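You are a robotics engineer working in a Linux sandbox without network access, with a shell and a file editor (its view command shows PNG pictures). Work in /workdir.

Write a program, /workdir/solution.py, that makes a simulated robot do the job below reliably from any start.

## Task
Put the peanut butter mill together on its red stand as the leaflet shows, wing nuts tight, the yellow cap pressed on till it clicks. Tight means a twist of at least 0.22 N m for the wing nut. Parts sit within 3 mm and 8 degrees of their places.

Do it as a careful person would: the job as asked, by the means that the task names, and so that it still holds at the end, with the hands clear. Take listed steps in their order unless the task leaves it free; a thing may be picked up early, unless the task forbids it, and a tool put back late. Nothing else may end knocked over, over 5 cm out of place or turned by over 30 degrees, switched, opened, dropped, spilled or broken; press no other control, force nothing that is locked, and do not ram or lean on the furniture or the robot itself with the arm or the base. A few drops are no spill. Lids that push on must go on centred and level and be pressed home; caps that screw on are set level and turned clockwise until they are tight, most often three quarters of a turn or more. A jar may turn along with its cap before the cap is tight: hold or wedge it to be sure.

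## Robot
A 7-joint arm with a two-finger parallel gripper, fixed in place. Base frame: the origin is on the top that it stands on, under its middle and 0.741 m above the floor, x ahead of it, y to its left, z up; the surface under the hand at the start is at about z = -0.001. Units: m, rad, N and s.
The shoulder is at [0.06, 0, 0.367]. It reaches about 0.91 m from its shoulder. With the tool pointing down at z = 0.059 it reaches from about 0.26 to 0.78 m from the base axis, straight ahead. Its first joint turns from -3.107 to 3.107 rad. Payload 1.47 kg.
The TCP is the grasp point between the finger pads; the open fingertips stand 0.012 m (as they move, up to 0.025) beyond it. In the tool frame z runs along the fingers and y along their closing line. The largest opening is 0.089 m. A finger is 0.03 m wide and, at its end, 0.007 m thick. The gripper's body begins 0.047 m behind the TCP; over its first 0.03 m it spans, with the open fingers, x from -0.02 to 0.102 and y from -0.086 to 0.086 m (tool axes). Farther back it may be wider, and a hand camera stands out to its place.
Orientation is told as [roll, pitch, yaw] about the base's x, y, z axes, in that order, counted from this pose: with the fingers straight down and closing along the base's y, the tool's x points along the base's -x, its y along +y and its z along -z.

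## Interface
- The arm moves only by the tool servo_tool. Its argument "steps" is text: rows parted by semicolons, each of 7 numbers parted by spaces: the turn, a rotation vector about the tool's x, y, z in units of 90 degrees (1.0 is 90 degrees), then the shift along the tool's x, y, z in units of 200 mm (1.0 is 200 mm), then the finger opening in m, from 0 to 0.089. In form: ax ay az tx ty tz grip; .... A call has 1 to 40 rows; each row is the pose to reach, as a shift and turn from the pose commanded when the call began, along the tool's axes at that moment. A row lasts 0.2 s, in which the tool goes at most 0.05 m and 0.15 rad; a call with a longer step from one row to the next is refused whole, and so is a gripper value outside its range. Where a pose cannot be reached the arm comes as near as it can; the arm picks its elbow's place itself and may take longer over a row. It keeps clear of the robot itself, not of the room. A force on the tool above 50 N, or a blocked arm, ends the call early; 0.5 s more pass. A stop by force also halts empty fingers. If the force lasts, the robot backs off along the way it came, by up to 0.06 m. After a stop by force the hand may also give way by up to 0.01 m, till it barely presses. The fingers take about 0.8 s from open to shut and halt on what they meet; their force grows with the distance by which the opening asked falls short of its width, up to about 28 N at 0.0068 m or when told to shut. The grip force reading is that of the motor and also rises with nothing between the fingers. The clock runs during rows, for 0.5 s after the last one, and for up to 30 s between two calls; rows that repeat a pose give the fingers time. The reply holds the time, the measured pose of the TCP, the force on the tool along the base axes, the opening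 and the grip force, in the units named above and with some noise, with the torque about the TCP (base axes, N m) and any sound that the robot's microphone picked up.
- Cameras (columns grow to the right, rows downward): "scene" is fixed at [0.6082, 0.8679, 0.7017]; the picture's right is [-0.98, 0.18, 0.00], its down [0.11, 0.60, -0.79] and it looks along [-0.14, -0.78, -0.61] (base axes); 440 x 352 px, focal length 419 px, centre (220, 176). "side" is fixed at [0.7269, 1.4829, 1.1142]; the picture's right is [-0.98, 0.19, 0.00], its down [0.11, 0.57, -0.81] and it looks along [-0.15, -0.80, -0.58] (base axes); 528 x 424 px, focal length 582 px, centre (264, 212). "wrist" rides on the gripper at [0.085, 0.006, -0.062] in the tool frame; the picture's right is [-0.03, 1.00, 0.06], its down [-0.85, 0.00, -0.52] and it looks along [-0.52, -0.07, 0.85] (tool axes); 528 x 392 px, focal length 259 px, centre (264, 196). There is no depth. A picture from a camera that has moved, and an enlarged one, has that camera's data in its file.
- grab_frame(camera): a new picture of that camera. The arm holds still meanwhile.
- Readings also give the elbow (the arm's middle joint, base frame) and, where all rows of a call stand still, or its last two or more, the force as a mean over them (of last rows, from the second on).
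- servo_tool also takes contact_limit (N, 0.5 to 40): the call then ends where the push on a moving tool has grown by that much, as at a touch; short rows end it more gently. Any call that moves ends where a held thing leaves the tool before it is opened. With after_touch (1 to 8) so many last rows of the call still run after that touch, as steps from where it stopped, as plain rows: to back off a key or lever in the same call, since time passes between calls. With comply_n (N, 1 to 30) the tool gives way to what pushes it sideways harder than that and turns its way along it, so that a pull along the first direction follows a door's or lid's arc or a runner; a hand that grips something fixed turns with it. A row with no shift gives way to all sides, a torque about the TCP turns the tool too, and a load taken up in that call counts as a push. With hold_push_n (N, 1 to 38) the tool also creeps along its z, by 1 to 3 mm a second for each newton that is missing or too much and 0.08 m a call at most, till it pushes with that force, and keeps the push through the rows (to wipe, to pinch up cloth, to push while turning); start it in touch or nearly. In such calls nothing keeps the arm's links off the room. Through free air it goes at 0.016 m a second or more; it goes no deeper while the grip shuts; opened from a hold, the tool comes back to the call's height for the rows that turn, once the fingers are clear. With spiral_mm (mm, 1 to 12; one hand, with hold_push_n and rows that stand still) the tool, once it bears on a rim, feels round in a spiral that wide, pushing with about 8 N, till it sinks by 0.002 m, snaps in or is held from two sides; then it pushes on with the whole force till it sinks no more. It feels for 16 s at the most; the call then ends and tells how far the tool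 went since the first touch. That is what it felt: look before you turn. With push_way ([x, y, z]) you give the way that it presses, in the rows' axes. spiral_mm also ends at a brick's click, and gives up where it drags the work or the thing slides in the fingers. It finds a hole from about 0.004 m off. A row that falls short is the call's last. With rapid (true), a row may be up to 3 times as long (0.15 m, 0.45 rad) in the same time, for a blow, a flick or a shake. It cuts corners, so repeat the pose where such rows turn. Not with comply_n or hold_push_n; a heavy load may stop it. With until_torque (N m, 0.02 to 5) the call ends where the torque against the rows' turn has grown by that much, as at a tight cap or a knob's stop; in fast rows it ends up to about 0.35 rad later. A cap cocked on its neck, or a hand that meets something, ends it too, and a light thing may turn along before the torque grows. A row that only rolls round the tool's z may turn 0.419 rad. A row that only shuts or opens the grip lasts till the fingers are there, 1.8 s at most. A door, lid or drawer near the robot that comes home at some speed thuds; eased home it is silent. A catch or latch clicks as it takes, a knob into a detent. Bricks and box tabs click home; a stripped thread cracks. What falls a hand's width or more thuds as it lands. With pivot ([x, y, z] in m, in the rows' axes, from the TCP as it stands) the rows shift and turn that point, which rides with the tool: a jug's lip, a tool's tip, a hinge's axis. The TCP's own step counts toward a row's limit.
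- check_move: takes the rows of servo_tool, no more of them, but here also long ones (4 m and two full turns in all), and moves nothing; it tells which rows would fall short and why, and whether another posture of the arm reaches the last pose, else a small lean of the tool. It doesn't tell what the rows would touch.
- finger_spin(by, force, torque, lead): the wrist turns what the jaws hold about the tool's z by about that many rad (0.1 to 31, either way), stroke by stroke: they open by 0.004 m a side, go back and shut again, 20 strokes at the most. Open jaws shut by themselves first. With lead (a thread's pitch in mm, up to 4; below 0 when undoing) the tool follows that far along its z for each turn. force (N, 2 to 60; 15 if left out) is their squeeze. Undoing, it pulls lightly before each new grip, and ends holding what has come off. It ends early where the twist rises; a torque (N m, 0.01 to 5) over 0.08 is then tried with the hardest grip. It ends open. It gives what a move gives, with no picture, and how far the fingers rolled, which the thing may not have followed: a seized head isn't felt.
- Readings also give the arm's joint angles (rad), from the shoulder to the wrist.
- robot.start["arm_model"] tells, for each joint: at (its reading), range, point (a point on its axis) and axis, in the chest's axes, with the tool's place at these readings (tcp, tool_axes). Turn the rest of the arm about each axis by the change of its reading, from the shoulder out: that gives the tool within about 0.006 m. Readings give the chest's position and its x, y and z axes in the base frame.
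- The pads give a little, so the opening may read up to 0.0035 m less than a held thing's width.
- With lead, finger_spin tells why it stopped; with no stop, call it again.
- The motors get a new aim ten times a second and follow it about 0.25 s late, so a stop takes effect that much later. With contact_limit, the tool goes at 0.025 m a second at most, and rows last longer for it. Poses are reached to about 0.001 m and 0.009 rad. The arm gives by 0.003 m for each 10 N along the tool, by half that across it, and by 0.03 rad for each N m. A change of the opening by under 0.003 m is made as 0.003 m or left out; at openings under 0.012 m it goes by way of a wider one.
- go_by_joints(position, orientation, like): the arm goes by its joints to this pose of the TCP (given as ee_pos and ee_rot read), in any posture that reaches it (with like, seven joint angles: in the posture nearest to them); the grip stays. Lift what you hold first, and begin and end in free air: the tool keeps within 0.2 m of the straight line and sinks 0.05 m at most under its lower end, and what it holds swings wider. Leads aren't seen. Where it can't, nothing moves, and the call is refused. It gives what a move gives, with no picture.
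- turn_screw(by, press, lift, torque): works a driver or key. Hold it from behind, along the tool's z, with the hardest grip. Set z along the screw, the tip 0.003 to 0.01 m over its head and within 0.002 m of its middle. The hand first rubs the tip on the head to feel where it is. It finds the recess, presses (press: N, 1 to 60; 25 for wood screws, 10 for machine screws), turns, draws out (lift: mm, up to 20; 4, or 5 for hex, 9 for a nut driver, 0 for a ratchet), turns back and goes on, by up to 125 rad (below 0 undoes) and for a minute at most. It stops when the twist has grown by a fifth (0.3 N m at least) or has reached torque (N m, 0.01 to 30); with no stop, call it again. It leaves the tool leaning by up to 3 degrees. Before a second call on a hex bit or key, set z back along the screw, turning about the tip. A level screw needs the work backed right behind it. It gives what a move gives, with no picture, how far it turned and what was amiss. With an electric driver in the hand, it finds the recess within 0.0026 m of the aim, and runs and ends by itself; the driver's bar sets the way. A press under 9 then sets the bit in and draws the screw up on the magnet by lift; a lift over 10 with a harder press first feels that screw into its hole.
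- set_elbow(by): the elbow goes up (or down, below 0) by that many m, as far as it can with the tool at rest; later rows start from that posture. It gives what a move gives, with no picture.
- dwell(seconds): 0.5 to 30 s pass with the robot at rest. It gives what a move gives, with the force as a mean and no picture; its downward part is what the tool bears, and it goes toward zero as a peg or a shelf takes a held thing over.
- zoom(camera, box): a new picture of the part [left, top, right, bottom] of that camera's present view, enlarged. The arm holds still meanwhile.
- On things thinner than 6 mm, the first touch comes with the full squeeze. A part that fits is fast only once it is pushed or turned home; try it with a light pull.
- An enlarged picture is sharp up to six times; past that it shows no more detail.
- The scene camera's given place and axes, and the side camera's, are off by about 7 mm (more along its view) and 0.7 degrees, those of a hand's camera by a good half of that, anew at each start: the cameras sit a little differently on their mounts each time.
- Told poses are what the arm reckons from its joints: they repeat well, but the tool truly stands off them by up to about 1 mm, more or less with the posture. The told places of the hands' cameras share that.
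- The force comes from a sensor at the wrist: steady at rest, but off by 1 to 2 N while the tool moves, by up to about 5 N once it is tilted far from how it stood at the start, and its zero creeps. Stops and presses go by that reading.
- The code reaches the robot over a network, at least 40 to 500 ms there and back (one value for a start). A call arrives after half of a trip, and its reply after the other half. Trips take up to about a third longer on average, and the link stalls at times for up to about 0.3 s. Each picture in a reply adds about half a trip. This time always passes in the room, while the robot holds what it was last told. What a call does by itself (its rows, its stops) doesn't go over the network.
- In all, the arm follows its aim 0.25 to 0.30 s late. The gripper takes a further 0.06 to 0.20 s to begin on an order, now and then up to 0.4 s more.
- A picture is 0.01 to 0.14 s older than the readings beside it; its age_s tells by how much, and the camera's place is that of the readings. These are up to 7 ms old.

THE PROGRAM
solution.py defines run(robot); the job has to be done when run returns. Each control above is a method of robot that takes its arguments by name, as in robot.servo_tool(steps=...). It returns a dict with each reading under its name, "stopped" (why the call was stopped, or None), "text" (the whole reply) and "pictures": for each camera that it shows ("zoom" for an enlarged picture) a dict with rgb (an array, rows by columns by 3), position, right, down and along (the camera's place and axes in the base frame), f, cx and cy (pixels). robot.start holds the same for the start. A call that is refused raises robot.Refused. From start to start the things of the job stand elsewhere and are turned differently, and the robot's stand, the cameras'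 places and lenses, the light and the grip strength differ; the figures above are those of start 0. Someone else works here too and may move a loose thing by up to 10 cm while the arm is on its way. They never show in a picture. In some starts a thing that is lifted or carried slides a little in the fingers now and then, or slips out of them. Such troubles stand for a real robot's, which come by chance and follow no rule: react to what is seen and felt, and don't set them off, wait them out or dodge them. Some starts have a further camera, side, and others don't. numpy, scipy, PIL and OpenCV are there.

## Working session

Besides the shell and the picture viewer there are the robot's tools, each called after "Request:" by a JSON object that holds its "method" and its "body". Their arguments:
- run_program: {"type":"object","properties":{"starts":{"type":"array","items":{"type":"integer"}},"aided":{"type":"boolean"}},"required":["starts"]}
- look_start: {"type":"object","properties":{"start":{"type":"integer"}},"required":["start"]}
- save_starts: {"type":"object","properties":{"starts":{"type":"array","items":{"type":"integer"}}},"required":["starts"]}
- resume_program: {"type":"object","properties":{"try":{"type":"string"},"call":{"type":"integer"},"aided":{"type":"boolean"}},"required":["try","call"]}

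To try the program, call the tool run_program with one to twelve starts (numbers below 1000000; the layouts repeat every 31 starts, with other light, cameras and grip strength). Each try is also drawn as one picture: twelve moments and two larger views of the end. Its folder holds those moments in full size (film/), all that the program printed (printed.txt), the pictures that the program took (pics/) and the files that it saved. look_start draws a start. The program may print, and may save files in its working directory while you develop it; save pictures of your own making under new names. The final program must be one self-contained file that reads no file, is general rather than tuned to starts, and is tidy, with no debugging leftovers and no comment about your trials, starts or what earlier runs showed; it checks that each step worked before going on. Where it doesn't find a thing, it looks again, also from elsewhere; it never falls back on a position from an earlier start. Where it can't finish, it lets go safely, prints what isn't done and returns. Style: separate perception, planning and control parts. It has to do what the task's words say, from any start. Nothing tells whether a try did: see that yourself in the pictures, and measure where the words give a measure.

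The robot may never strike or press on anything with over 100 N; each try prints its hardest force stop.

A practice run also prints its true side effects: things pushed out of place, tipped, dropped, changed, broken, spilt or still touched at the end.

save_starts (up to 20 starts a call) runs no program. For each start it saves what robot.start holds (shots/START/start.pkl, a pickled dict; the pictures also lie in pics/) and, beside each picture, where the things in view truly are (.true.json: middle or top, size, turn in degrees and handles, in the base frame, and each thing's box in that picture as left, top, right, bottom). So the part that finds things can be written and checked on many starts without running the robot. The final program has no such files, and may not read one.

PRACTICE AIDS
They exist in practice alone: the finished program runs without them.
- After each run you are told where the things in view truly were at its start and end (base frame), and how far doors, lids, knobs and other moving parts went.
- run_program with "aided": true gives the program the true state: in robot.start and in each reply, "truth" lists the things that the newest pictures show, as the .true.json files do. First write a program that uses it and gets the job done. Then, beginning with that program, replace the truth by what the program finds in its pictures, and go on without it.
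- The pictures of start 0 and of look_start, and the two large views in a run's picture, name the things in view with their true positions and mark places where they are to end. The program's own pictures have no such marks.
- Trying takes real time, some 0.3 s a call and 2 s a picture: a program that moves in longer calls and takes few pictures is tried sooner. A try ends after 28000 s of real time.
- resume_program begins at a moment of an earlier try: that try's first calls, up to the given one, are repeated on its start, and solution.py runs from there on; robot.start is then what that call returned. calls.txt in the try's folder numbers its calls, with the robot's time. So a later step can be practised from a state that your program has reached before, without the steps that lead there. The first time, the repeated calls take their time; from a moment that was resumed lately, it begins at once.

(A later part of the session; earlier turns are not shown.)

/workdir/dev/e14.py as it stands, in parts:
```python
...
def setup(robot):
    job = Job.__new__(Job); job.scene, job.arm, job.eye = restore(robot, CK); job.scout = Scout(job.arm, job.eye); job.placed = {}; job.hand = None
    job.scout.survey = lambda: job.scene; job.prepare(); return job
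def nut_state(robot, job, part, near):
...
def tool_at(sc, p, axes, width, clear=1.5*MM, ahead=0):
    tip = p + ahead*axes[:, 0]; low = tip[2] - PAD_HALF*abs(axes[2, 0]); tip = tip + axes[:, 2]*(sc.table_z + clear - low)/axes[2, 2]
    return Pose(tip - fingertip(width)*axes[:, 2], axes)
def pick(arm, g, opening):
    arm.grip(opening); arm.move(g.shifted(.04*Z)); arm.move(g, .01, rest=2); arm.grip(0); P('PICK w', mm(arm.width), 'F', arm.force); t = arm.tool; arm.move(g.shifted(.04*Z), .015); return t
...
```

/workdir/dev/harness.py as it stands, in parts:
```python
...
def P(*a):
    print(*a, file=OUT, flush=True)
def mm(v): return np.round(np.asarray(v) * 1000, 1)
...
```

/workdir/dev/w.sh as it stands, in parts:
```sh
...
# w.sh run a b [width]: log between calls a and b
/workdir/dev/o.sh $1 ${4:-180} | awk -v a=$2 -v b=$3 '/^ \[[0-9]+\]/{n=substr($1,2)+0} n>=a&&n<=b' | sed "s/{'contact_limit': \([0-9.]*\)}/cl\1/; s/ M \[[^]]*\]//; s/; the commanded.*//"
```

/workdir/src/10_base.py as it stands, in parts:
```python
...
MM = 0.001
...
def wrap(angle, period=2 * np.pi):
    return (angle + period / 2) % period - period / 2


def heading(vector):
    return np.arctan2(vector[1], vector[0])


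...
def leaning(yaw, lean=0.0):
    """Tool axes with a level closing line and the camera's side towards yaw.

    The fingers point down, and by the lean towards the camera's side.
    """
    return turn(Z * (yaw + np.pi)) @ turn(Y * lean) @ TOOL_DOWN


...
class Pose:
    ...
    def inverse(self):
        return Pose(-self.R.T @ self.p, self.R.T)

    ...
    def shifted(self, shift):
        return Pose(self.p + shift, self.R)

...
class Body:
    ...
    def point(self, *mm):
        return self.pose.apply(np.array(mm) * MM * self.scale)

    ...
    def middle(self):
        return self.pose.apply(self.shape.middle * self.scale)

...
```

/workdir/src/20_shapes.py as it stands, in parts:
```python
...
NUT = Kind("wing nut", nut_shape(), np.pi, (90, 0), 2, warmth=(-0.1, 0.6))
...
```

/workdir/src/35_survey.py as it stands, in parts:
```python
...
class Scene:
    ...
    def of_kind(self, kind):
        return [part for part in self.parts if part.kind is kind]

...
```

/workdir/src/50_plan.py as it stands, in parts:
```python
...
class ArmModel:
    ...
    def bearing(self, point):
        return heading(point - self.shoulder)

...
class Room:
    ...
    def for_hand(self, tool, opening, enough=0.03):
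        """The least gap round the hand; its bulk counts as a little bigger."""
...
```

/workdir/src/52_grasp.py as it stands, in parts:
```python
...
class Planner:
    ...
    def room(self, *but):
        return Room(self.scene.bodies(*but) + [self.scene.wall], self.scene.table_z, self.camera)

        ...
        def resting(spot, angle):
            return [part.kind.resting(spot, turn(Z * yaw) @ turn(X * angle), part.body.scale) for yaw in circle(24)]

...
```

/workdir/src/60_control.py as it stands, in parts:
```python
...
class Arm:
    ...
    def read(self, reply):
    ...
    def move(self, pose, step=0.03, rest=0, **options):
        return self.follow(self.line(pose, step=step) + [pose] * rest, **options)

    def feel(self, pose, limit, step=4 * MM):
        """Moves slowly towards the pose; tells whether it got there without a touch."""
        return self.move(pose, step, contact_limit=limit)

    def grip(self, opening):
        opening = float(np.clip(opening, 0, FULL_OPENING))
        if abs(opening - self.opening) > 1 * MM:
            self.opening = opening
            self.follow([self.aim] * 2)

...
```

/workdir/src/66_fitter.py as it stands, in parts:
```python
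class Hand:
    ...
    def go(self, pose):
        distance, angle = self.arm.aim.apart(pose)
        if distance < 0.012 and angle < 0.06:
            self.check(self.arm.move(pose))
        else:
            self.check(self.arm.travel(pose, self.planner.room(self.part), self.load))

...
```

```bash
cd /workdir && cat dev/e14.py /tmp/m.py dev/ck.py dev/e13.py dev/harness.py dev/res.sh dev/build.sh dev/o.sh; ls runs | tail -20
```

```text
RESTS = {'up': np.eye(3), 'flat': turn(X*np.pi/2), 'r+': turn(X*np.pi/2)@turn(Z*.35), 'r-': turn(X*np.pi/2)@turn(-Z*.35), 'c': turn(X*np.radians(121))}
def setup(robot):
    job = Job.__new__(Job); job.scene, job.arm, job.eye = restore(robot, CK); job.scout = Scout(job.arm, job.eye); job.placed = {}; job.hand = None
    job.scout.survey = lambda: job.scene; job.prepare(); return job
def nut_state(robot, job, part, near):
    arm, sc = job.arm, job.scene
    robot.grab_frame(camera='wrist'); t = min((t for t in robot.truth if t['name'] == 'wing nut'), key=lambda t: norm(t['centre'] - near))
    c = np.r_[t['centre'][:2], sc.table_z]; arm.move(Pose(c + .1*Z, leaning(arm.model.bearing(c)))); v = job.eye.close_up(c + .008*Z, .035); res = []
    for name, R in RESTS.items():
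        g = [NUT.resting(c, turn(Z*np.radians(t['yaw'] + d))@R, sc.scale) for d in (0, 180)]
        res.append((*best_fit(NUT, g, [v], sc.bodies(part), 6*MM, 1*MM), name))
    s, b, name = max(res, key=lambda r: r[0]); part.body = b; roll = np.arcsin(b.pose.R[2, 0])
    P('STATE', name, round(s, 2), 'roll', round(np.degrees(roll)), 'true tilt', t['tilt'], 'size', t['size'], t.get('foot_top_z')); return name[0] if name[0] in 'uc' else 'r' if abs(roll) > .15 else 'f'
def tool_at(sc, p, axes, width, clear=1.5*MM, ahead=0):
    tip = p + ahead*axes[:, 0]; low = tip[2] - PAD_HALF*abs(axes[2, 0]); tip = tip + axes[:, 2]*(sc.table_z + clear - low)/axes[2, 2]
    return Pose(tip - fingertip(width)*axes[:, 2], axes)
def pick(arm, g, opening):
    arm.grip(opening); arm.move(g.shifted(.04*Z)); arm.move(g, .01, rest=2); arm.grip(0); P('PICK w', mm(arm.width), 'F', arm.force); t = arm.tool; arm.move(g.shifted(.04*Z), .015); return t
def main(robot):
    job = setup(robot); arm, sc = job.arm, job.scene
    part = max(sc.of_kind(NUT), key=lambda p: p.body.middle[0]); home = np.r_[.45, -.2, sc.table_z]; job.hand.go(Pose(part.body.middle + .1*Z, leaning(0))); near = part.body.middle
    rng = np.random.default_rng(1)
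    for k in range(N):
        st = nut_state(robot, job, part, near); b = part.body; br = arm.model.bearing(b.middle); near = home
        if st in 'fcu':
            yaw = br + wrap(b.pose.yaw + np.pi/2 - br, np.pi); t = pick(arm, tool_at(sc, b.point(0, 0, 16), leaning(yaw), .036), .052)
            R = turn(Z*(br - yaw + b.pose.yaw))@RESTS['flat'] if st != 'u' else b.pose.R
            end = NUT.resting(home, R, sc.scale).pose @ b.pose.inverse() @ t
            if st == 'u': end = Pose(home + .07*Z, leaning(br, 1.0)); arm.move(end); arm.grip(.05); P('DROPPED')
            else: arm.move(end.shifted(.02*Z)); arm.feel(end.shifted(-.004*Z), 2, 1.5*MM); P('G1 DOWN', st, mm(arm.width), mm(arm.tool.p - end.p)); arm.grip(.044)
        else:
            roll = np.arcsin(b.pose.R[2, 0]); low = -np.sign(roll)*b.pose.R[:, 0]
            if MODE(k) == 'level':
                yaw = br + wrap(heading(low) - br, np.pi); t = pick(arm, tool_at(sc, b.point(0, 0, 10.8), leaning(yaw), .021), .036)
                R = turn(Z*(br - yaw))@b.pose.R@turn(-Z*roll*np.sign(b.pose.R[2, 1]))
            else:
                yaw = heading(-low); t = pick(arm, tool_at(sc, b.point(0, 0, 10.8), leaning(yaw, -.15), .021), .036)
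                R = turn(Z*(br - yaw))@between(low, -Z)@b.pose.R
            end = NUT.resting(home, R, sc.scale).pose @ b.pose.inverse() @ t; P('END lean', np.arctan2(end.R[2, 0], -end.R[2, 2]), 'gap', mm(job.planner.room(part).for_hand(end, .021)))
            arm.move(end.shifted(.03*Z)); arm.feel(end.shifted(-.004*Z), 2, 1.5*MM); P('G2 DOWN', MODE(k), mm(arm.width), mm(arm.tool.p - end.p)); arm.grip(.03 if MODE(k) == 'level' else .089)
        arm.move(arm.aim.shifted(.08*Z))
N=14; MODE=lambda k: 'level' if k<8 else 'stand'
import base64, zlib
def dumps(scene, arm, eye, **extra):
    B = lambda b: b and (b.pose.p, b.pose.R, b.scale)
    return dict(stand=B(scene.stand), leaflet=B(scene.fixed[1]), corners=scene.corners, parts=[(B(p.body), p.fitted) for p in scene.parts],
                corr=(eye.correction.p, eye.correction.R), mount=(eye.told_mount.p, eye.told_mount.R), lens=(eye.lens.f, eye.lens.centre, eye.lens.size),
                aim=(arm.aim.p, arm.aim.R), opening=arm.opening, model={k: (v.p, v.R) if isinstance(v, Pose) else v for k, v in vars(arm.model).items()}, **extra)
def checkpoint(robot, name, scene, arm, eye, **extra):
    robot.dwell(seconds=0.5)
    pickle.dump(dumps(scene, arm, eye, call=robot.n, **extra), open(f'ck_{name}.pkl', 'wb')); P('CK', name, robot.n)
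def restore_scene(c):
    B = lambda s, b: b and Body(s, Pose(b[0], b[1]), b[2])
    global find_table_edge
    keep = find_table_edge; find_table_edge = lambda *a: c['corners']
    scene = Scene(B(STAND, c['stand']), B(LEAFLET, c['leaflet']), None); find_table_edge = keep
    for p, (b, f) in zip(scene.parts, c['parts']): p.body, p.fitted = B(p.kind.shape, b), f
    model = ArmModel.__new__(ArmModel); vars(model).update(c['model']); model.tool = Pose(*model.tool)
    return scene, model, Pose(*c['mount']) @ Pose(*c['corr'])
def restore(robot, c):
    scene, model, _ = restore_scene(c)
    arm = Arm.__new__(Arm); arm.robot, arm.model, arm.opening, arm.aim = robot, model, c['opening'], Pose(*c['aim']); arm.has_clicked = False; arm.read(robot.start)
    eye = Eye.__new__(Eye); eye.robot, eye.arm, eye.told_mount, eye.correction = robot, arm, Pose(*c['mount']), Pose(*c['corr'])
    eye.lens = View.__new__(View); eye.lens.f, eye.lens.centre, eye.lens.size = c['lens']
    robot.n = c['call']
    return scene, arm, eye
NAMES = {'brass bush':BUSH,'white thrust ring':RING,'mill spindle':SPINDLE,'toothed grinding plate':PLATE,'feed worm':WORM,'red upper plate':UPPER,'black spacer':SPACER,'blue spring':SPRING,'steel hopper':HOPPER,'mill crank':CRANK,'wing nut':NUT,'yellow end cap':CAP,'spindle block':BLOCK}
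def true_of(robot, kind, near):
    tt = [t for t in robot.truth or () if NAMES.get(t['name']) is kind]
    if not tt: return None
    t = min(tt, key=lambda t: norm(t['centre'] - near))
    return f"d{mm(t['centre'] - near)} yaw {t['yaw']} tilt {t['tilt']}"
def draw(bodies,v,zoom=2,crop=True,others=(),size=500,pad=10):
    im=cv2.resize(v.rgb[...,::-1],None,fx=zoom,fy=zoom,interpolation=cv2.INTER_CUBIC); allp=[]
    for b in bodies:
        l=outline(b,v,[o for o in [*bodies,*others] if o is not b]); Q=(l.pixels+.5)*zoom-.5; allp.append((v.project(b.skin)+.5)*zoom)
        for p in Q: cv2.circle(im,tuple(int(x) for x in np.round(p*16)),12,(0,255,0),-1,cv2.LINE_AA,4)
    if crop:
        Q=np.vstack(allp); c=(Q.min(0)+Q.max(0))/2; h=min(2000,(Q.max(0)-Q.min(0)).max()/2+pad)
        im=cv2.resize(cv2.getRectSubPix(im,(int(2*h),int(2*h)),tuple(map(float,np.clip(c,0,np.array(im.shape[1::-1])-1)))),(size,size))
    return im

def shot(robot, name, bodies, view, others=()):
    cv2.imwrite(f'o_{robot.n:04d}_{name.replace(" ", "_")}.jpg', draw(bodies, view, 1, False, others))
def pdiff(a, b, axes=np.eye(3)): return f'{mm((b.p - a.p) @ axes)} {np.round(np.degrees(turn_vector(b.R @ a.R.T) @ axes), 1)}'
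def spy(robot, job):
    import builtins
    global print
    print = lambda *a, **k: builtins.print(*a, **k) if 'file' in k else (P('PRINT', *a), builtins.print(f'[{robot.n}]', *a))
    def wrap_(cls, name, after=None, before=None):
        f = getattr(cls, name) if cls else globals()[name]
        def g(*a, **k):
            s = before(*a, **k) if before else None
            r = f(*a, **k)
            if after:
                try: after(r, s, *a, **k)
                except Exception: P('SPYERR', traceback.format_exc()[-300:])
            return r
        setattr(cls, name, g) if cls else globals().__setitem__(name, g)
    def ck(name):
        pickle.dump(dumps(job.scene, job.arm, job.eye, call=robot.n, k=name), open(f'ck_{name}.pkl', 'wb'))
    def b_do(s, step):
        k = STEPS.index(step); P('=====', k, step.kind.name, 'call', robot.n)
        if not os.path.exists(f'ck_{k}.pkl'): robot.dwell(seconds=0.5); ck(k)
    wrap_(Job, 'do', before=b_do)
    def a_refit(r, b0, s, part, view):
        b = part.body or b0; P('refit', r, pdiff(b0.pose, b.pose), np.round(support(b, [view], s.bodies(part)), 2), true_of(robot, part.kind, b.middle))
        if not r: shot(robot, 'refit', [b], view)
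    wrap_(Scene, 'refit', a_refit, lambda s, part, view: part.body)
    def desc(t):
        f = lambda a: 'l%.2f y%d c%.1f' % (np.arctan2(a.path[0].R[2, 0], -a.path[0].R[2, 2]), np.degrees(wrap(heading(a.path[0].R[:, 1]) + np.pi / 2 - job.arm.model.bearing(a.path[0].p))), a.cost)
        return f'[{f(t.source)} > {f(t.target)} ={t.cost:.1f}] w{t.grip.width}'
    wrap_(Hand, 'take', before=lambda s, part, plan: P('take', desc(plan)))
    def a_held(r, _, body, view, others, *more):
        b = r or body; P('inhand', bool(r), pdiff(body.pose, b.pose, level_axes(view.hand.pose)), np.round(support(b, [view], others), 2), true_of(robot, job.hand.part.kind, b.middle)); shot(robot, 'held', [b], view, others)
        pickle.dump((robot.n, job.hand.part.kind.name, body.pose.p, body.pose.R, body.scale), open('held.pkl', 'ab'))
    wrap_(None, 'locate_held', a_held)
    def a_host(r, _, host, view, others):
        b = host.at(host.pose.shifted(r)); P('host', mm(r @ level_axes(view.hand.pose)), np.round(support(b, [view], others), 2)); shot(robot, 'host', [b], view, others)
    wrap_(None, 'locate_host', a_host)
    wrap_(Fitter, 'lower', lambda r, _, s, step, seat: P('gap', mm(r), mm(s.hand.held.pose.p - seat.p)[:2], true_of(robot, s.hand.part.kind, s.hand.held.middle)))
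    def a_seated(r, _, s, part, seat, views):
        b = part.body or seat; P('seated', part.fitted, pdiff(seat.pose, b.pose), np.round(support(b, views, s.bodies(part)), 2), true_of(robot, part.kind, seat.middle)); shot(robot, 'after', [b], views[0], s.bodies(part))
    wrap_(Scene, 'spot_seated', a_seated)
    def report(*a, **k):
        for p in job.scene.parts if hasattr(job, 'scene') else ():
            if not p.body: P('MISSING', p.kind.name)
    def a_search(r, _, s, planner, part, *more): P('found', mm(part.body.middle), np.degrees(part.body.pose.tilt), true_of(robot, part.kind, part.body.middle)); report()
    wrap_(Scout, 'search', a_search, lambda *a: P('SEARCH'))
    wrap_(Job, 'prepare', lambda *a: (report(), P('scale', job.scene.scale, 'stand', mm(job.scene.stand.pose.p), np.degrees(job.scene.stand.pose.yaw))))
def main(robot):
    global Job
    if 'CK' in globals():
        job = Job.__new__(Job); job.scene, job.arm, job.eye = restore(robot, CK); job.scout = Scout(job.arm, job.eye); job.placed = {}; job.hand = None
        job.scout.survey = lambda: job.scene
        keep = Job.persist; Job.persist = lambda s, action, *a: bool(a) and STEPS.index(a[0]) < CK['k'] or keep(s, action, *a)
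    else: job = Job(robot)
    spy(robot, job); cls = Job; Job = lambda robot: job
    try: final_run(robot)
    finally:
        pickle.dump(dumps(job.scene, job.arm, job.eye, call=robot.n), open('ck_end.pkl', 'wb'))
# ---------------------------------------------------------------- dev harness
import pickle, time, traceback, sys, os
np.set_printoptions(precision=2, suppress=True, linewidth=220)
OUT = None
def P(*a):
    print(*a, file=OUT, flush=True)
def mm(v): return np.round(np.asarray(v) * 1000, 1)
class Recorder:
    def __init__(s, robot):
        global OUT
        OUT = open('out.txt', 'w')
        s.robot = robot; s.start = robot.start; s.Refused = robot.Refused; s.n = 0
        s.file = open('rec.pkl', 'wb'); s.keep('start', {}, robot.start); s.truth = robot.start.get('truth'); s.t0 = time.time(); s.time = 0
    def keep(s, name, kw, r):
        if isinstance(r, dict):
            r = dict(r); r['pictures'] = {k: {**p, 'rgb': cv2.imencode('.png', p['rgb'])[1]} for k, p in (r.get('pictures') or {}).items()}
        pickle.dump((name, kw, r), s.file); s.file.flush()
    def __getattr__(s, name):
        def call(**kw):
            s.n += 1
            try: r = getattr(s.robot, name)(**kw)
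            except s.Refused as e:
                s.n -= 1; P(f'  REFUSED', name, str(e)[:200]); raise
            s.keep(name, kw, r); s.last = r
            if r.get('truth') is not None: s.truth = r['truth']
            opts = {k: v for k, v in kw.items() if k not in ('steps', 'position', 'orientation', 'like', 'box', 'camera')}
            if 'ee_pos' in r and name not in ('zoom', 'grab_frame'):
                s.time = r['time_s']
                extra = [l for l in r['text'].splitlines() if l.strip() and not l.startswith(('time_s', 'ee_', 'ft_', 'moment', 'grip_w', 'grasp_f', 'joint a', 'elbow', 'chest', 'mean force', 'truth', 'joints allow', 'stops so far'))]
                P(f'  [{s.n}] {name[:5]} t{r["time_s"]:.0f}', opts or '', mm(r['ee_pos']), 'F', np.round(r['ft_force'], 1), 'M', np.round(r['moment'], 2), 'w', mm(r['grip_width']), r['grasp_force'], ' | '.join(extra)[:420])
            else: P(f'  [{s.n}] {name}', r['text'][:200].replace('\n', ' ') if name == 'check_move' else '')
            return r
        return call
def run(robot):
    r = Recorder(robot)
    try: main(r)
    except Exception: P(traceback.format_exc()); print(traceback.format_exc()[-600:])
    print('calls', r.n, 'real', round(time.time() - r.t0), 'cpu', round(time.process_time()), 'sim', r.time)
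#!/bin/bash
# res.sh runs/NNN_x/ck_name.pkl dev/x.py : build with an embedded checkpoint CK
cd /workdir
python3 -c "
import base64,pickle,sys
b=open('$1','rb').read(); print('CK = pickle.loads(base64.b64decode(%r))'%base64.b64encode(b)); print('call',pickle.loads(b)['call'],file=sys.stderr)" > /tmp/ck_embed.py
shift; dev/build.sh dev/ck.py /tmp/ck_embed.py "$@"
#!/bin/bash
# build.sh            -> final solution.py ;  build.sh dev/x.py -> src + harness + x
cd /workdir
if [ $# = 0 ]; then cat src/*.py > solution.py; else cat src/*.py > solution.py; printf '\nfinal_run = globals().get("run")\n' >> solution.py; cat dev/harness.py "$@" >> solution.py; fi
python3 -m py_compile solution.py && wc -l solution.py
#!/bin/bash
# o.sh run [width]: compact log
grep -v '\] zoom\|\] grab' /workdir/runs/$1*/out.txt | sed 's/the force on the tool changed by as much as was asked.*/TOUCH/; s/np.float64(\([-0-9]*\.[0-9]\{1,2\}\)[0-9]*)/\1/g; s/  */ /g; s/\[ /[/g' | cut -c1-${2:-220}
018_start48
018_start50
018_start56
018_start61
019_start44
019_start48
019_start56
019_start61
020_start44
021_start44
022_start44
023_start44
024_start44
025_start51
025_start53
025_start62
025_start67
025_start79
025_start92
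026_start53
```

```bash
cd /workdir && grep -a "STATE" runs/026_start53/out.txt | cut -c1-150 | head -16; python3 - <<'E'
import re
s=open('dev/e14.py').read()
head=s[:s.index('def main(robot)')]
open('dev/e15.py','w').write(head+'''
def main(robot):
    job = setup(robot); arm, sc = job.arm, job.scene
    part = max(sc.of_kind(NUT), key=lambda p: p.body.middle[0]); home = np.r_[.47, -.2, sc.table_z]; job.hand.go(Pose(part.body.middle + .1*Z, leaning(0))); near = part.body.middle
    br = arm.model.bearing(home); count = {}
    def put(b, t, lean, opening, touch, extra=0):
        axes = leaning(br, lean); R = axes @ t.R.T @ b.pose.R
        end = NUT.resting(home, R, sc.scale).pose @ b.pose.inverse() @ t; gap = job.planner.room(part).for_hand(end, arm.width)
        arm.move(end.shifted(.03*Z)); w = arm.width
        if touch: arm.feel(end.shifted(-.004*Z), 1.5, 1*MM)
        else: arm.move(end.shifted((max(0, -gap) + extra)*Z), .006, rest=2)
        P('  DOWN gap', mm(gap), 'w', mm(w), mm(arm.width), mm(arm.tool.p - end.p), 'F', arm.force); arm.grip(opening)
    for k in range(N):
        st = nut_state(robot, job, part, near); b = part.body; near = home; count[st] = n = count.get(st, -1) + 1
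        if st in 'fc':
            lean = CLEAN(n); P(' MODE', st, lean)
            t = pick(arm, tool_at(sc, b.point(0, 0, 16), leaning(heading(b.pose.R[:, 2])), .036, 1*MM, 9*MM), .052); put(b, t, lean if st == 'c' else 0, .046, True)
        elif st == 'u':
            yaw = br + wrap(b.pose.yaw + np.pi/2 - br, np.pi); t = pick(arm, tool_at(sc, b.point(0, 0, 16), leaning(yaw), .036, 11*MM, 9*MM), .052); put(b, t, 1.1, .046, False, 1*MM)
        else:
            roll = np.arcsin(b.pose.R[2, 0]); low = -np.sign(roll)*b.pose.R[:, 0]; P(' MODE', MODE(n))
            t = pick(arm, tool_at(sc, b.point(0, 0, 10.8), leaning(heading(-low), MODE(n)[0]), .021, .8*MM), .036); put(b, t, MODE(n)[1], .089, False, .5*MM)
        arm.move(arm.aim.shifted(.08*Z))
''')
open('/tmp/m.py','w').write("N=30; MODE=lambda k: (-.04, 1.16); CLEAN=lambda k: (.55,.75)[k%2]\n")
E
dev/res.sh runs/025_start53/ck_0.pkl dev/e15.py /tmp/m.py
```

```text
STATE flat 0.86 roll 0 true tilt 90 size [0.037, 0.016, 0.021] [-0.004, 0.013]
STATE r+ 0.87 roll 19 true tilt 90 size [0.037, 0.016, 0.021] [-0.01, 0.018]
STATE r- 0.83 roll -19 true tilt 90 size [0.037, 0.016, 0.021] [-0.01, 0.018]
STATE r- 0.86 roll -18 true tilt 90 size [0.037, 0.016, 0.021] [-0.01, 0.018]
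STATE c 0.87 roll 0 true tilt 121 size [0.037, 0.016, 0.021] [-0.009, 0.016]
STATE c 0.88 roll 0 true tilt 121 size [0.037, 0.016, 0.021] [-0.009, 0.016]
STATE r- 0.89 roll -19 true tilt 90 size [0.037, 0.016, 0.021] [-0.01, 0.018]
STATE r+ 0.88 roll 19 true tilt 90 size [0.037, 0.016, 0.021] [-0.01, 0.018]
STATE up 0.86 roll 0 true tilt 0 size [0.037, 0.016, 0.021] [-0.004, 0.018]
STATE r- 0.9 roll -19 true tilt 90 size [0.037, 0.016, 0.021] [-0.01, 0.018]
STATE r- 0.88 roll -19 true tilt 90 size [0.037, 0.016, 0.021] [-0.01, 0.018]
STATE up 0.86 roll 0 true tilt 0 size [0.037, 0.016, 0.021] [-0.004, 0.018]
STATE c 0.92 roll 0 true tilt 121 size [0.037, 0.016, 0.021] [-0.009, 0.016]
STATE c 0.88 roll 0 true tilt 121 size [0.037, 0.016, 0.021] [-0.009, 0.016]
2280 solution.pycall 56
```

Request:
{"method": "resume_program", "body": {"try": "025_start53", "call": 56, "aided": true}}

```text
start 53: the program ran to its end; ended at 751 s after 361 calls; force stops 0; side effects: none; picture: runs/027_start53/film.png
truly, at the start (base frame, m): brass bush middle [0.414, 0.195, 0.011], turned 132.0 degrees; white thrust ring middle [0.691, 0.126, 0.0], turned 58.0 degrees; mill spindle middle [0.713, 0.344, 0.079], turned 158.0 degrees; toothed grinding plate middle [0.642, 0.478, 0.006], turned 164.0 degrees; feed worm middle [0.847, 0.289, 0.028], turned 40.0 degrees; red upper plate middle [0.309, 0.242, 0.009], turned -131.0 degrees; black spacer middle [0.498, 0.345, 0.005], turned -48.0 degrees; blue spring middle [0.566, 0.299, 0.004], turned -16.0 degrees; black spacer middle [0.507, -0.029, 0.005], turned -84.0 degrees; blue spring middle [0.283, -0.134, 0.004], turned -138.0 degrees; steel hopper middle [0.833, 0.193, 0.025], turned -35.0 degrees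; mill crank middle [0.663, 0.007, 0.025], turned 49.0 degrees; wing nut middle [0.441, -0.124, 0.005], turned 40.0 degrees; wing nut middle [0.349, -0.105, 0.005], turned 40.0 degrees; yellow end cap middle [0.639, 0.275, 0.004], turned 119.0 degrees
truly, at the end (base frame, m): brass bush middle [0.414, 0.195, 0.011], turned 132.0 degrees; white thrust ring middle [0.691, 0.126, 0.0], turned 58.0 degrees; mill spindle middle [0.713, 0.344, 0.079], turned 158.0 degrees; toothed grinding plate middle [0.642, 0.478, 0.006], turned 164.0 degrees; feed worm middle [0.847, 0.289, 0.028], turned 40.0 degrees; red upper plate middle [0.309, 0.242, 0.009], turned -131.0 degrees; black spacer middle [0.498, 0.345, 0.005], turned -48.0 degrees; blue spring middle [0.566, 0.299, 0.004], turned -16.0 degrees; black spacer middle [0.507, -0.029, 0.005], turned -84.0 degrees; blue spring middle [0.283, -0.134, 0.004], turned -138.0 degrees; steel hopper middle [0.833, 0.193, 0.025], turned -35.0 degrees; mill crank middle [0.663, 0.007, 0.025], turned 49.0 degrees; wing nut middle [0.46, -0.196, 0.003], turned -117.0 degrees; wing nut middle [0.349, -0.105, 0.005], turned 40.0 degrees; yellow end cap middle [0.639, 0.275, 0.004], turned 119.0 degrees; leaflet middle [0.745, -0.158, 0.125], turned -136.0 degrees
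calls 417 real 446 cpu 14 sim 751.0
```

```bash
cd /workdir && cat > dev/n.sh <<'E'
#!/bin/bash
dev/o.sh $1 200 | grep -v '^ \[' | sed 's/ size.*//; s/ F \[.*//; s/true tilt/tt/' | tr '\n' ' ' | sed 's/STATE/\n/g'
E
chmod +x dev/n.sh; dev/n.sh 027
```

```text
 flat 0.86 roll 0 tt 90  MODE f 0.55 PICK w 36.7  DOWN gap -17.5 w 36.7 36.7 [0.1 -0.2 6.2] 
 c 0.89 roll 0 tt 121  MODE c 0.55 PICK w 36.7  DOWN gap 30.0 w 36.7 36.7 [0.5 0.3 -0.2] 
 r- 0.89 roll -19 tt 90  MODE (-0.04, 1.16) PICK w 21.3  DOWN gap 1.4 w 21.3 21.3 [0.1 0.1 1.4] 
 up 0.85 roll 0 tt 0 PICK w 36.7  DOWN gap 13.7 w 36.7 36.7 [0.1 -0.7 1.1] 
 c 0.84 roll 0 tt 121  MODE c 0.75 PICK w 36.7  DOWN gap 30.0 w 36.7 36.7 [0.7 -0.6 0.8] 
 c 0.88 roll 0 tt 121  MODE c 0.55 PICK w 36.7  DOWN gap 30.0 w 36.7 36.7 [0.9 -0. 0. ] 
 r+ 0.88 roll 18 tt 90  MODE (-0.04, 1.16) PICK w 20.7  DOWN gap 2.7 w 20.7 20.7 [1.1 -0.3 0.7] 
 up 0.87 roll 0 tt 0 PICK w 36.7  DOWN gap 14.5 w 36.7 36.7 [0.2 -0.3 0.7] 
 r- 0.83 roll -18 tt 90  MODE (-0.04, 1.16) PICK w 21.3  DOWN gap 2.2 w 0.0 0.0 [7.2 -3.9 9.2] 
 r+ 0.82 roll 20 tt 90  MODE (-0.04, 1.16) PICK w 21.3  DOWN gap 1.9 w 21.3 21.3 [0.8 -0.3 1.6] 
 up 0.85 roll 0 tt 0 PICK w 36.7  DOWN gap 15.0 w 36.7 36.7 [0.6 -0.8 0.1] 
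 c 0.85 roll 0 tt 121  MODE c 0.75 PICK w 36.7  DOWN gap 30.0 w 36.7 36.7 [0.8 -0.7 0.7] 
 c 0.87 roll 0 tt 121  MODE c 0.55 PICK w 36.7  DOWN gap 30.0 w 36.7 36.7 [0.5 0.1 -0.2] 
 r+ 0.88 roll 19 tt 90  MODE (-0.04, 1.16) PICK w 21.3  DOWN gap 2.2 w 21.3 21.3 [1. -0.6 1.3] 
 up 0.85 roll 0 tt 0 PICK w 36.7  DOWN gap 15.3 w 36.7 36.7 [0.8 -0.4 0.6] 
 c 0.86 roll 0 tt 121  MODE c 0.75 PICK w 0.0  DOWN gap 30.0 w 0.0 0.0 [-0.7 -0.5 -5.4] 
 c 0.85 roll 0 tt 121  MODE c 0.55 PICK w 0.0  DOWN gap 30.0 w 0.0 0.0 [-0.2 0.1 -3.1] 
 c 0.84 roll 0 tt 121  MODE c 0.75 PICK w 0.0  DOWN gap 30.0 w 0.0 0.0 [0.3 0.1 -4.1] 
 c 0.84 roll 0 tt 121  MODE c 0.55 PICK w 0.0  DOWN gap 30.0 w 0.0 0.0 [-0.6 -0.2 -3.9] 
 c 0.84 roll 0 tt 121  MODE c 0.75 PICK w 0.0  DOWN gap 30.0 w 0.0 0.0 [0.9 0.4 -4.1] 
 c 0.84 roll 0 tt 121  MODE c 0.55 PICK w 0.0  DOWN gap 30.0 w 0.0 0.0 [0.1 0.7 -4.2] 
 c 0.85 roll 0 tt 121  MODE c 0.75 PICK w 0.0  DOWN gap 30.0 w 0.0 0.0 [0.2 0.1 -4.5] 
 c 0.84 roll 0 tt 121  MODE c 0.55 PICK w 0.0  DOWN gap 30.0 w 0.0 0.0 [0.5 0.1 -4. ] 
 c 0.83 roll 0 tt 121  MODE c 0.75 PICK w 0.0  DOWN gap 30.0 w 0.0 0.0 [-0.2 -0.3 -3.4] 
 c 0.84 roll 0 tt 121  MODE c 0.55 PICK w 0.0  DOWN gap 30.0 w 0.0 0.0 [0.3 -0.2 -4.5] 
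 c 0.84 roll 0 tt 121  MODE c 0.75 PICK w 0.0  DOWN gap 30.0 w 0.0 0.0 [-0.6 -0.6 -4.2] 
 c 0.85 roll 0 tt 121  MODE c 0.55 PICK w 0.0  DOWN gap 30.0 w 0.0 0.0 [-0.1 0.1 -3.8] 
 c 0.84 roll 0 tt 121  MODE c 0.75 PICK w 0.0  DOWN gap 30.0 w 0.0 0.0 [0.1 0.4 -3.9] 
 c 0.84 roll 0 tt 121  MODE c 0.55 PICK w 0.0  DOWN gap 30.0 w 0.0 0.0 [-0.4 -0.3 -3.7] 
 c 0.84 roll 0 tt 121  MODE c 0.75 PICK w 0.0  DOWN gap 30.0 w 0.0 0.0 [0.1 -0.1 -3.7] 
```

```bash
cd /workdir && dev/o.sh 027 260 | awk '/PICK w 0.0/{c++} c==0{a[NR%9]=$0} c==1{for(i=1;i<=9;i++)print a[(NR+i-1)%9]; exit}'; dev/o.sh 027 300 | grep -B5 "w 0.0 0.0 \[7.2"
```

```text
 [236] servo t408 [454.6 -192.8 28.7] F [0.2 0.1 -1.2] M [-0.16 -0.12 0.02] w 46.1 0.1 
 [237] servo t409 [454.1 -192.5 110. ] F [0.3 -0.2 -1. ] M [-0.14 -0.1 0.05] w 46.1 0.1 
 [239] servo t412 [461.3 -197.1 95.4] F [0. -0.4 -0.2] M [0.07 -0.01 0. ] w 46.1 0.0 
STATE c 0.86 roll 0 true tilt 121 size [0.037, 0.016, 0.021] [-0.009, 0.016]
 MODE c 0.75
 [241] servo t414 [460.5 -197.4 95.2] F [-0.1 -0.3 -0.2] M [0.06 -0.02 0. ] w 52.0 0.0 
 [242] servo t417 [456.3 -196.5 85.6] F [0. -0.2 -0.2] M [0.03 -0.01 0. ] w 52.0 0.1 out of reach, approached as far as the arm can: row 9 (row 9: joint 7 at its end (1 is at the shoulder); short by 0.002 m and 0.122 rad)
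 [243] servo t418 [456. -197.3 85.6] F [0. -0.2 -0.2] M [0.04 -0.01 0. ] w 52.0 0.0 out of reach, approached as far as the arm can: row 1 (row 1: joint 7 at its end (1 is at the shoulder); short by 0.004 m and 0.122 rad)
 [244] servo t419 [455.3 -197.2 85.5] F [-0.1 -0.3 -0.2] M [0.05 -0.02 0. ] w 0.0 16.4 
 [160] servo t259 [460.3 -195.2 22.2] F [0.2 -0.3 0. ] M [0.04 -0.01 0. ] w 21.3 19.5 
PICK w 21.3 F [0.09 -0.26 0. ]
 [161] servo t260 [460.2 -195. 62.6] F [0. -0.3 -0.1] M [0.06 -0.01 0. ] w 0.0 16.2 stopped in row 3: the held thing left the tool; the commanded pose is now the measured one
 [162] servo t265 [454.6 -193.7 51.1] F [0.3 0.1 -1.1] M [-0.16 -0.12 0.02] w 0.0 16.2 
 [163] servo t267 [461.6 -197.2 30.3] F [8.8 -5.3 14.4] M [-0.26 -0.38 -0.03] w 0.0 16.3 
 DOWN gap 2.2 w 0.0 0.0 [7.2 -3.9 9.2] F [8.06 -4.7 15.57]
```

```bash
cd /workdir && for f in runs/0{1,2}*/out.txt; do grep -a -H -B1 "left the tool" $f | sed 's/runs.//; s/.out.txt//; s/ F \[.*\] w/ w/; s/; the commanded.*//; s/  */ /g' | cut -c1-150 | grep -v '^--'; done | head -60; grep -a -h "^found\|PRINT" runs/025*/out.txt | cut -c1-140 | head -50
```

```text
015_start19- [274] servo t386 {'contact_limit': 5} [ 289.4 -356.6 26. ] w 50.8 0.1 stops so far: 2, the hardest at 50 N
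015_start19: [275] servo t388 [ 290.3 -357.5 29.8] w 23.1 1.3 stops so far: 2, the hardest at 50 N | stopped in row 2: the held thing left the tool
019_start44- [510] servo t853 [570.4 274.5 194.5] w 13.7 19.3 
019_start44: [511] servo t854 [570.6 274.3 221. ] w 5.7 0.1 stopped in row 3: the held thing left the tool
019_start61- [62] servo t91 [252.5 96.1 43.6] w 31.5 22.4 
019_start61: [63] servo t93 [251.7 96. 111.7] w 21.3 0.0 stopped in row 5: the held thing left the tool
019_start61- [183] servo t277 [457.8 294.1 130.2] w 20.8 0.0 
019_start61: [184] go_by t278 [457.8 294.3 130.1] w 10.5 0.1 stopped: the held thing left the tool
019_start61- REFUSED go_by_joints it found no way there; nothing moved
019_start61: [419] go_by t674 [ 343.7 -226.3 189.4] w 43.2 0.2 heard: thud | stopped: the held thing left the tool
025_start53- [190] servo t288 [502.4 348.8 93.9] w 17.2 19.4 
025_start53: [191] go_by t290 [528.5 260.5 188.5] w 0.0 16.2 heard: thud | stopped: the held thing left the tool
025_start53- [577] servo t1015 [821.9 237.6 72. ] w 2.7 17.3 
025_start53: [578] servo t1016 [822.6 238.2 124.3] w 0.0 16.5 stopped in row 5: the held thing left the tool
025_start79- [259] servo t471 [595.1 358.3 90.2] w 36.5 23.2 
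025_start79: [260] go_by t473 [604.8 303.2 147.2] w 0.0 12.5 stopped: the held thing left the tool
027_start53-PICK w 21.3 F [ 0.09 -0.26 0. ]
027_start53: [161] servo t260 [ 460.2 -195. 62.6] w 0.0 16.2 stopped in row 3: the held thing left the tool
PRINT The mill is put together.
PRINT calls 544 real 1054 cpu 87 sim 1043.7
PRINT Setback: the black spacer slipped out of the fingers.
found [521.4 272.3   4.1] 0.0 d[ 0.6 -0.3  0.9] yaw -121.0 tilt 0
PRINT Setback: the upper plate does not go down to its seat.
PRINT Setback: the hopper slipped out of the fingers.
found [831.3 197.   24. ] 0.0 d[ 0.7 -0.   1. ] yaw -33.0 tilt 0
PRINT The mill is put together.
PRINT calls 659 real 1160 cpu 96 sim 1141.5
PRINT Setback: the black spacer is not between the fingers.
PRINT Setback: the black spacer is not where it was.
found [333.8 109.4   7.7] 0.0 d[1.2 0.6 0.3] yaw -22.0 tilt 0
PRINT Setback: the wing nut is not between the fingers.
PRINT Setback: the wing nut is not where it was.
PRINT Setback: the wing nut is not to be seen.
PRINT Setback: the wing nut is not to be seen.
PRINT Setback: the wing nut is not to be seen.
PRINT Setback: the wing nut is not to be seen.
PRINT Setback: the wing nut is not to be seen.
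PRINT Setback: the wing nut is not to be seen.
PRINT Not done: wing nut, hopper, crank, yellow cap
PRINT calls 775 real 1015 cpu 203 sim 979.3
PRINT Setback: there is no way to take the blue spring.
PRINT Setback: the blue spring does not go down to its seat.
found [329.7  99.9   3.5] 0.0 d[1.3 0.1 1.5] yaw 160.0 tilt 0
PRINT Setback: there is no way to take the blue spring.
found [329.8 100.    3.5] 0.0 d[ 1.2 -0.   1.5] yaw 160.0 tilt 0
PRINT Setback: there is no way to take the blue spring.
found [329.7 100.2   3.5] 0.0 d[ 1.3 -0.2  1.5] yaw 160.0 tilt 0
PRINT Setback: there is no way to take the blue spring.
found [329.7 100.1   3.5] 0.0 d[ 1.3 -0.1  1.5] yaw 160.0 tilt 0
PRINT Setback: there is no way to take the blue spring.
found [329.6 100.2   3.5] 0.0 d[ 1.4 -0.2  1.5] yaw 160.0 tilt 0
PRINT Setback: there is no way to take the blue spring.
found [329.5 100.1   3.5] 0.0 d[ 1.5 -0.1  1.5] yaw 160.0 tilt 0
PRINT Setback: there is no way to take the blue spring.
PRINT Not done: blue spring, wing nut, wing nut, hopper, crank, yellow cap
PRINT calls 477 real 711 cpu 125 sim 659.4
PRINT Setback: the wing nut slipped out of the fingers.
PRINT Setback: the wing nut is not between the fingers.
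PRINT Setback: the wing nut is not where it was.
found [590.9 289.4   1.8] 90.23595603423163 d[ 1.1  0.6 -0.8] yaw 154.0 tilt 90
PRINT Setback: the wing nut is not between the fingers.
PRINT Setback: the wing nut is not where it was.
found [602.7 309.5   4. ] 0.0 d[0.3 0.5 0. ] yaw -144.0 tilt 0
PRINT The mill is put together.
PRINT calls 543 real 989 cpu 114 sim 1050.8
PRINT Setback: the blue spring does not go down to its seat.
PRINT Setback: the wing nut is not between the fingers.
PRINT Setback: the wing nut is not between the fingers.
```

```bash
cd /workdir && cat dev/t22.py dev/t23.py; cat dev/off.py | head -60; cat dev/rv.py
```

```text
# offline planner test on scenes made from the truth:  t22.py layouts...
exec(open('/workdir/dev/rv.py').read())
T=pickle.load(open('dev/truth.pkl','rb')); S=pickle.load(open('dev/stands.pkl','rb'))
def scene_of(k):
    st=pickle.load(open(f'shots/{k}/start.pkl','rb')); rb=Replay([(0,0,st)]); arm=Arm(rb); eye=Eye(rb,arm); tt=list(T[k])
    sc_=[t for t in tt if t['name']=='mill spindle'][0]['size'][2]/.1604; z=np.median([t['foot_top_z'][0] for t in tt])
    stand=Body(STAND,Pose(np.r_[S[k][0][:2],z],turn(Z*S[k][1])),sc_); L=[t for t in tt if t['name']=='leaflet']
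    leaf=Body(LEAFLET,Pose(np.r_[L[0]['centre'][:2],z],turn(Z*np.radians(L[0]['yaw']))) if L else stand.pose@Pose(.37*Y))
    global find_table_edge
    find_table_edge=lambda *a: leaf.pose.apply(np.array([(-.9,-.8,0),(.9,-.8,0),(.9,.11,0),(-.9,.11,0)]))
    d=f'runs/010_start{k}'
    if os.path.exists(d): lp,lR,ls,E=pickle.load(open(d+'/leaf.pkl','rb')); leaf=Body(LEAFLET,Pose(np.r_[lp[:2],z],lR),ls)
    sc=Scene(stand,leaf,None)
    for t in tt:
        kind=NAMES.get(t['name'])
        if kind:
            b=kind.resting(np.r_[t['centre'][:2],z+(.005*sc_ if kind is SPINDLE else 0)],turn(Z*np.radians(t['yaw']))@turn(X*np.radians(90*(kind is NUT))),sc_); sc.missing(kind)[0].body=b
    for p in sc.missing(BLOCK): p.body=BLOCK.resting(np.r_[sc.of_kind(SPINDLE)[0].body.middle[:2],z],np.eye(3),sc_)
    return arm,eye,sc
def desc(pl,t):
    f=lambda a:'l%.2f y%d c%.1f'%(np.arctan2(a.path[0].R[2,0],-a.path[0].R[2,2]),np.degrees(wrap(heading(a.path[0].R[:,1])+np.pi/2-pl.model.bearing(a.path[0].p))),a.cost)
    return f'[w{t.grip.width:.0f} {f(t.source)} > {f(t.target)} ={t.cost:.1f}]'
def tipof(m,q,r):
    qs=[a+s*(b-a) for a,b in zip([q,*r],r) for s in np.linspace(0,1,9)]; u=np.array([m.forward(x)[0].R[2] for x in qs]); line=unit(np.linspace(u[0],u[-1],40))
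    return np.arccos(np.clip((u@line.T).max(1),-1,1)).max()
def simulate(arm,eye,sc,name):
    pl=Planner(arm.model,sc,eye.mount); out=[]; q=arm.model.home; T0=time.time(); nl=0; ns=0
    for st in STEPS:
        parts=[p for p in sc.of_kind(st.kind) if not p.fitted]; part=parts[0]; o=''; t0=time.time(); t=None; k=0
        if part.body and (not os.environ.get('K') or os.environ['K'] in st.kind.name):
          o='r%.2f '%arm.model.span(part.body.middle)
          for k in range(4):
            t=pl.to_seat(part,st); fin=bool(t)
            t=t or pl.to_table(part)
            if not t: o+=' NONE'; break
            o+=desc(pl,t); ns+=not fin
            q1=arm.model.solve(t.source.path[-1]); r1=plan_route(arm.model,pl.room(),q,q1,t.source.opening)
            q=arm.model.solve(t.target.path[-1]); r2=plan_route(arm.model,pl.room(part),q1,q,t.grip.width*MM*sc.scale,part.body.at(t.source.path[0].inverse()@part.body.pose))
            if not(r1 and r2): o+=' NOROUTE%d%d'%(bool(r1),bool(r2))
            elif tipof(arm.model,q1,r2)>.2: o+=' NOTSTEADY%.2f'%tipof(arm.model,q1,r2)
            nl+=len(r1 or [])+len(r2 or []); part.body=t.goal
            if fin: break
          else: o+=' LOOP'
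        part.body=pl.seat(st); part.fitted=True
        if t and os.environ.get('V') or 'NO' in o or 'LOOP' in o or k>1 or t and t.cost>2.5: out.append(f'  {st.kind.name} {o} {time.time()-t0:.0f}s')
    print(name,round(time.time()-T0),'s legs',nl,'stagings',ns,''.join('\n'+o for o in out),flush=True)
if __name__=='__main__':
    for k in sys.argv[1:]: simulate(*scene_of(int(k)),k)
# t23.py layout:stepindex ... : why no grasp; top views -> v/a.png
__name__='x'; exec(open('/workdir/dev/t22.py').read())
import collections
def upto(k,i):
    arm,eye,sc=scene_of(k); pl=Planner(arm.model,sc,eye.mount)
    for st in STEPS[:i]:
        part=[p for p in sc.of_kind(st.kind) if not p.fitted][0]; part.body=pl.seat(st); part.fitted=True
    return arm,sc,pl,[p for p in sc.of_kind(STEPS[i].kind) if not p.fitted][0]
def top(sc,c,label,half=.2,n=400):
    im=np.full((n,n,3),255,np.uint8); P=np.vstack([b.skin for b in sc.bodies()]+[sc.wall.skin]); P=P[np.argsort(P[:,2])]
    for p in P[np.abs(P-c)[:,:2].max(1)<half]:
        h=np.clip((p[2]-sc.table_z)/.15,0,1); cv2.circle(im,(int(n/2+(p[0]-c[0])/half*n/2),int(n/2-(p[1]-c[1])/half*n/2)),2,(int(255*(1-h)),120,int(255*h)),-1)
    cv2.circle(im,(n//2,n//2),3,(0,0,0),-1); d=unit(np.array([.06,0])-c[:2]); cv2.arrowedLine(im,(40,n-40),(int(40+30*d[0]),int(n-40-30*d[1])),(0,0,0),2); cv2.putText(im,label,(5,20),0,.6,(0,0,0),2); cv2.rectangle(im,(0,0),(n,n),(0,0,0)); return im
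if 't23' in sys.argv[0]:
  ims=[]
  for a in sys.argv[1:]:
    k,i=map(int,a.split(':')); arm,sc,pl,part=upto(k,i); room=pl.room(part); itself=Room([part.body],-1,pl.camera); why=collections.Counter()
    for grip,lean,tool,cost in holds(part,sc.table_z):
        w=grip.width*MM*sc.scale+7*MM
        why['ik' if arm.model.solve(tool) is None else 'self' if itself.for_hand(tool,w,1*MM)<=.5*MM else 'room' if room.for_hand(tool,w,1*MM)<=.8*MM else 'ok' if pl.access(room,tool,[w],(.01,.003),part.body) else 'path']+=1
    print(a,part.kind.name,'r%.2f'%arm.model.span(part.body.middle),dict(why)); ims.append(top(sc,part.body.middle,a+' '+part.kind.name))
  ims+=[ims[0]*0]*(-len(ims)%4); cv2.imwrite('v/a.png',np.vstack([np.hstack(ims[i:i+4]) for i in range(0,len(ims),4)]))
import glob,pickle,sys,time,os
for _f in sorted(glob.glob('/workdir/src/*.py')): exec(compile(open(_f).read(),_f,'exec'))
sys.path.insert(0,'/workdir/dev'); from mont import mont
np.set_printoptions(precision=2,suppress=True,linewidth=220)
def mm(v): return np.round(np.asarray(v)*1000,1)
def rundir(r): return r if os.path.isdir(str(r)) else glob.glob('/workdir/runs/%03d_*'%int(r))[0]
def load(run):
    out=[]
    with open(rundir(run)+'/rec.pkl','rb') as f:
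        while True:
            try: n,kw,r=pickle.load(f)
            except EOFError: break
            if isinstance(r,dict):
                for p in r['pictures'].values(): p['rgb']=cv2.imdecode(p['rgb'],1)
            out.append((n,kw,r))
    return out
class Replay:
    class Refused(Exception): pass
    def __init__(s,rec): s.rec=rec; s.start=rec[0][2]; s.n=0
    def __getattr__(s,name):
        def call(**kw):
            s.n+=1; n,k,r=s.rec[s.n]
            assert n==name,(s.n,n,name)
            if isinstance(r,str): raise s.Refused(r)
            return r
        return call
def draw(bodies,v,zoom=2,crop=True,others=(),size=500,pad=10):
    im=cv2.resize(v.rgb[...,::-1],None,fx=zoom,fy=zoom,interpolation=cv2.INTER_CUBIC); allp=[]
    for b in bodies:
        l=outline(b,v,[o for o in [*bodies,*others] if o is not b]); Q=(l.pixels+.5)*zoom-.5; allp.append((v.project(b.skin)+.5)*zoom)
        for p in Q: cv2.circle(im,tuple(int(x) for x in np.round(p*16)),12,(0,255,0),-1,cv2.LINE_AA,4)
    if crop:
        Q=np.vstack(allp); c=(Q.min(0)+Q.max(0))/2; h=min(2000,(Q.max(0)-Q.min(0)).max()/2+pad)
        im=cv2.resize(cv2.getRectSubPix(im,(int(2*h),int(2*h)),tuple(map(float,np.clip(c,0,np.array(im.shape[1::-1])-1)))),(size,size))
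    return im
exec(open('/workdir/dev/off.py').read()); exec(open('/workdir/dev/ck.py').read())
class Run:
    """views of a run by call number"""
    def __init__(s,d):
        s.d=d=rundir(d); s.rec=load(d); cks=sorted(glob.glob(d+'/ck_*.pkl'),key=os.path.getmtime); s.ck=pickle.load(open(cks[-1],'rb'))
        import re
        s.first=int(re.search(r'\[(\d+)\]',open(d+'/out.txt').read()).group(1)); s.scene,s.model,s.mount=restore_scene(s.ck)
    def reply(s,n): return s.rec[n-s.first+1][2]
    def state(s,n):
        while not (isinstance(s.reply(n),dict) and 'ee_pos' in s.reply(n)): n-=1
        return s.reply(n)
    def view(s,n):
        r=s.reply(n); v=View(list(r['pictures'].values())[-1],Pose(*s.ck['corr']))
        v.hand=Body(finger_shape(round(s.state(n)['grip_width']/MM)),v.told@Pose(*s.ck['mount']).inverse()); return v
    def true(s,n,kind,near=None):
        near=s.view(n).hand.pose.p if near is None else near
        t=min([t for t in s.reply(n)['truth'] if NAMES.get(t['name']) is kind],key=lambda t:norm(t['centre']-near)); return t
def shrink(v,k):
    w=View.__new__(View); vars(w).update(vars(v)); w.rgb=cv2.resize(v.rgb,None,fx=k,fy=k,interpolation=cv2.INTER_AREA); w.f=v.f*k; w.centre=(v.centre+.5)*k-.5; w.size=np.array(w.rgb.shape[1::-1]); return w
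```

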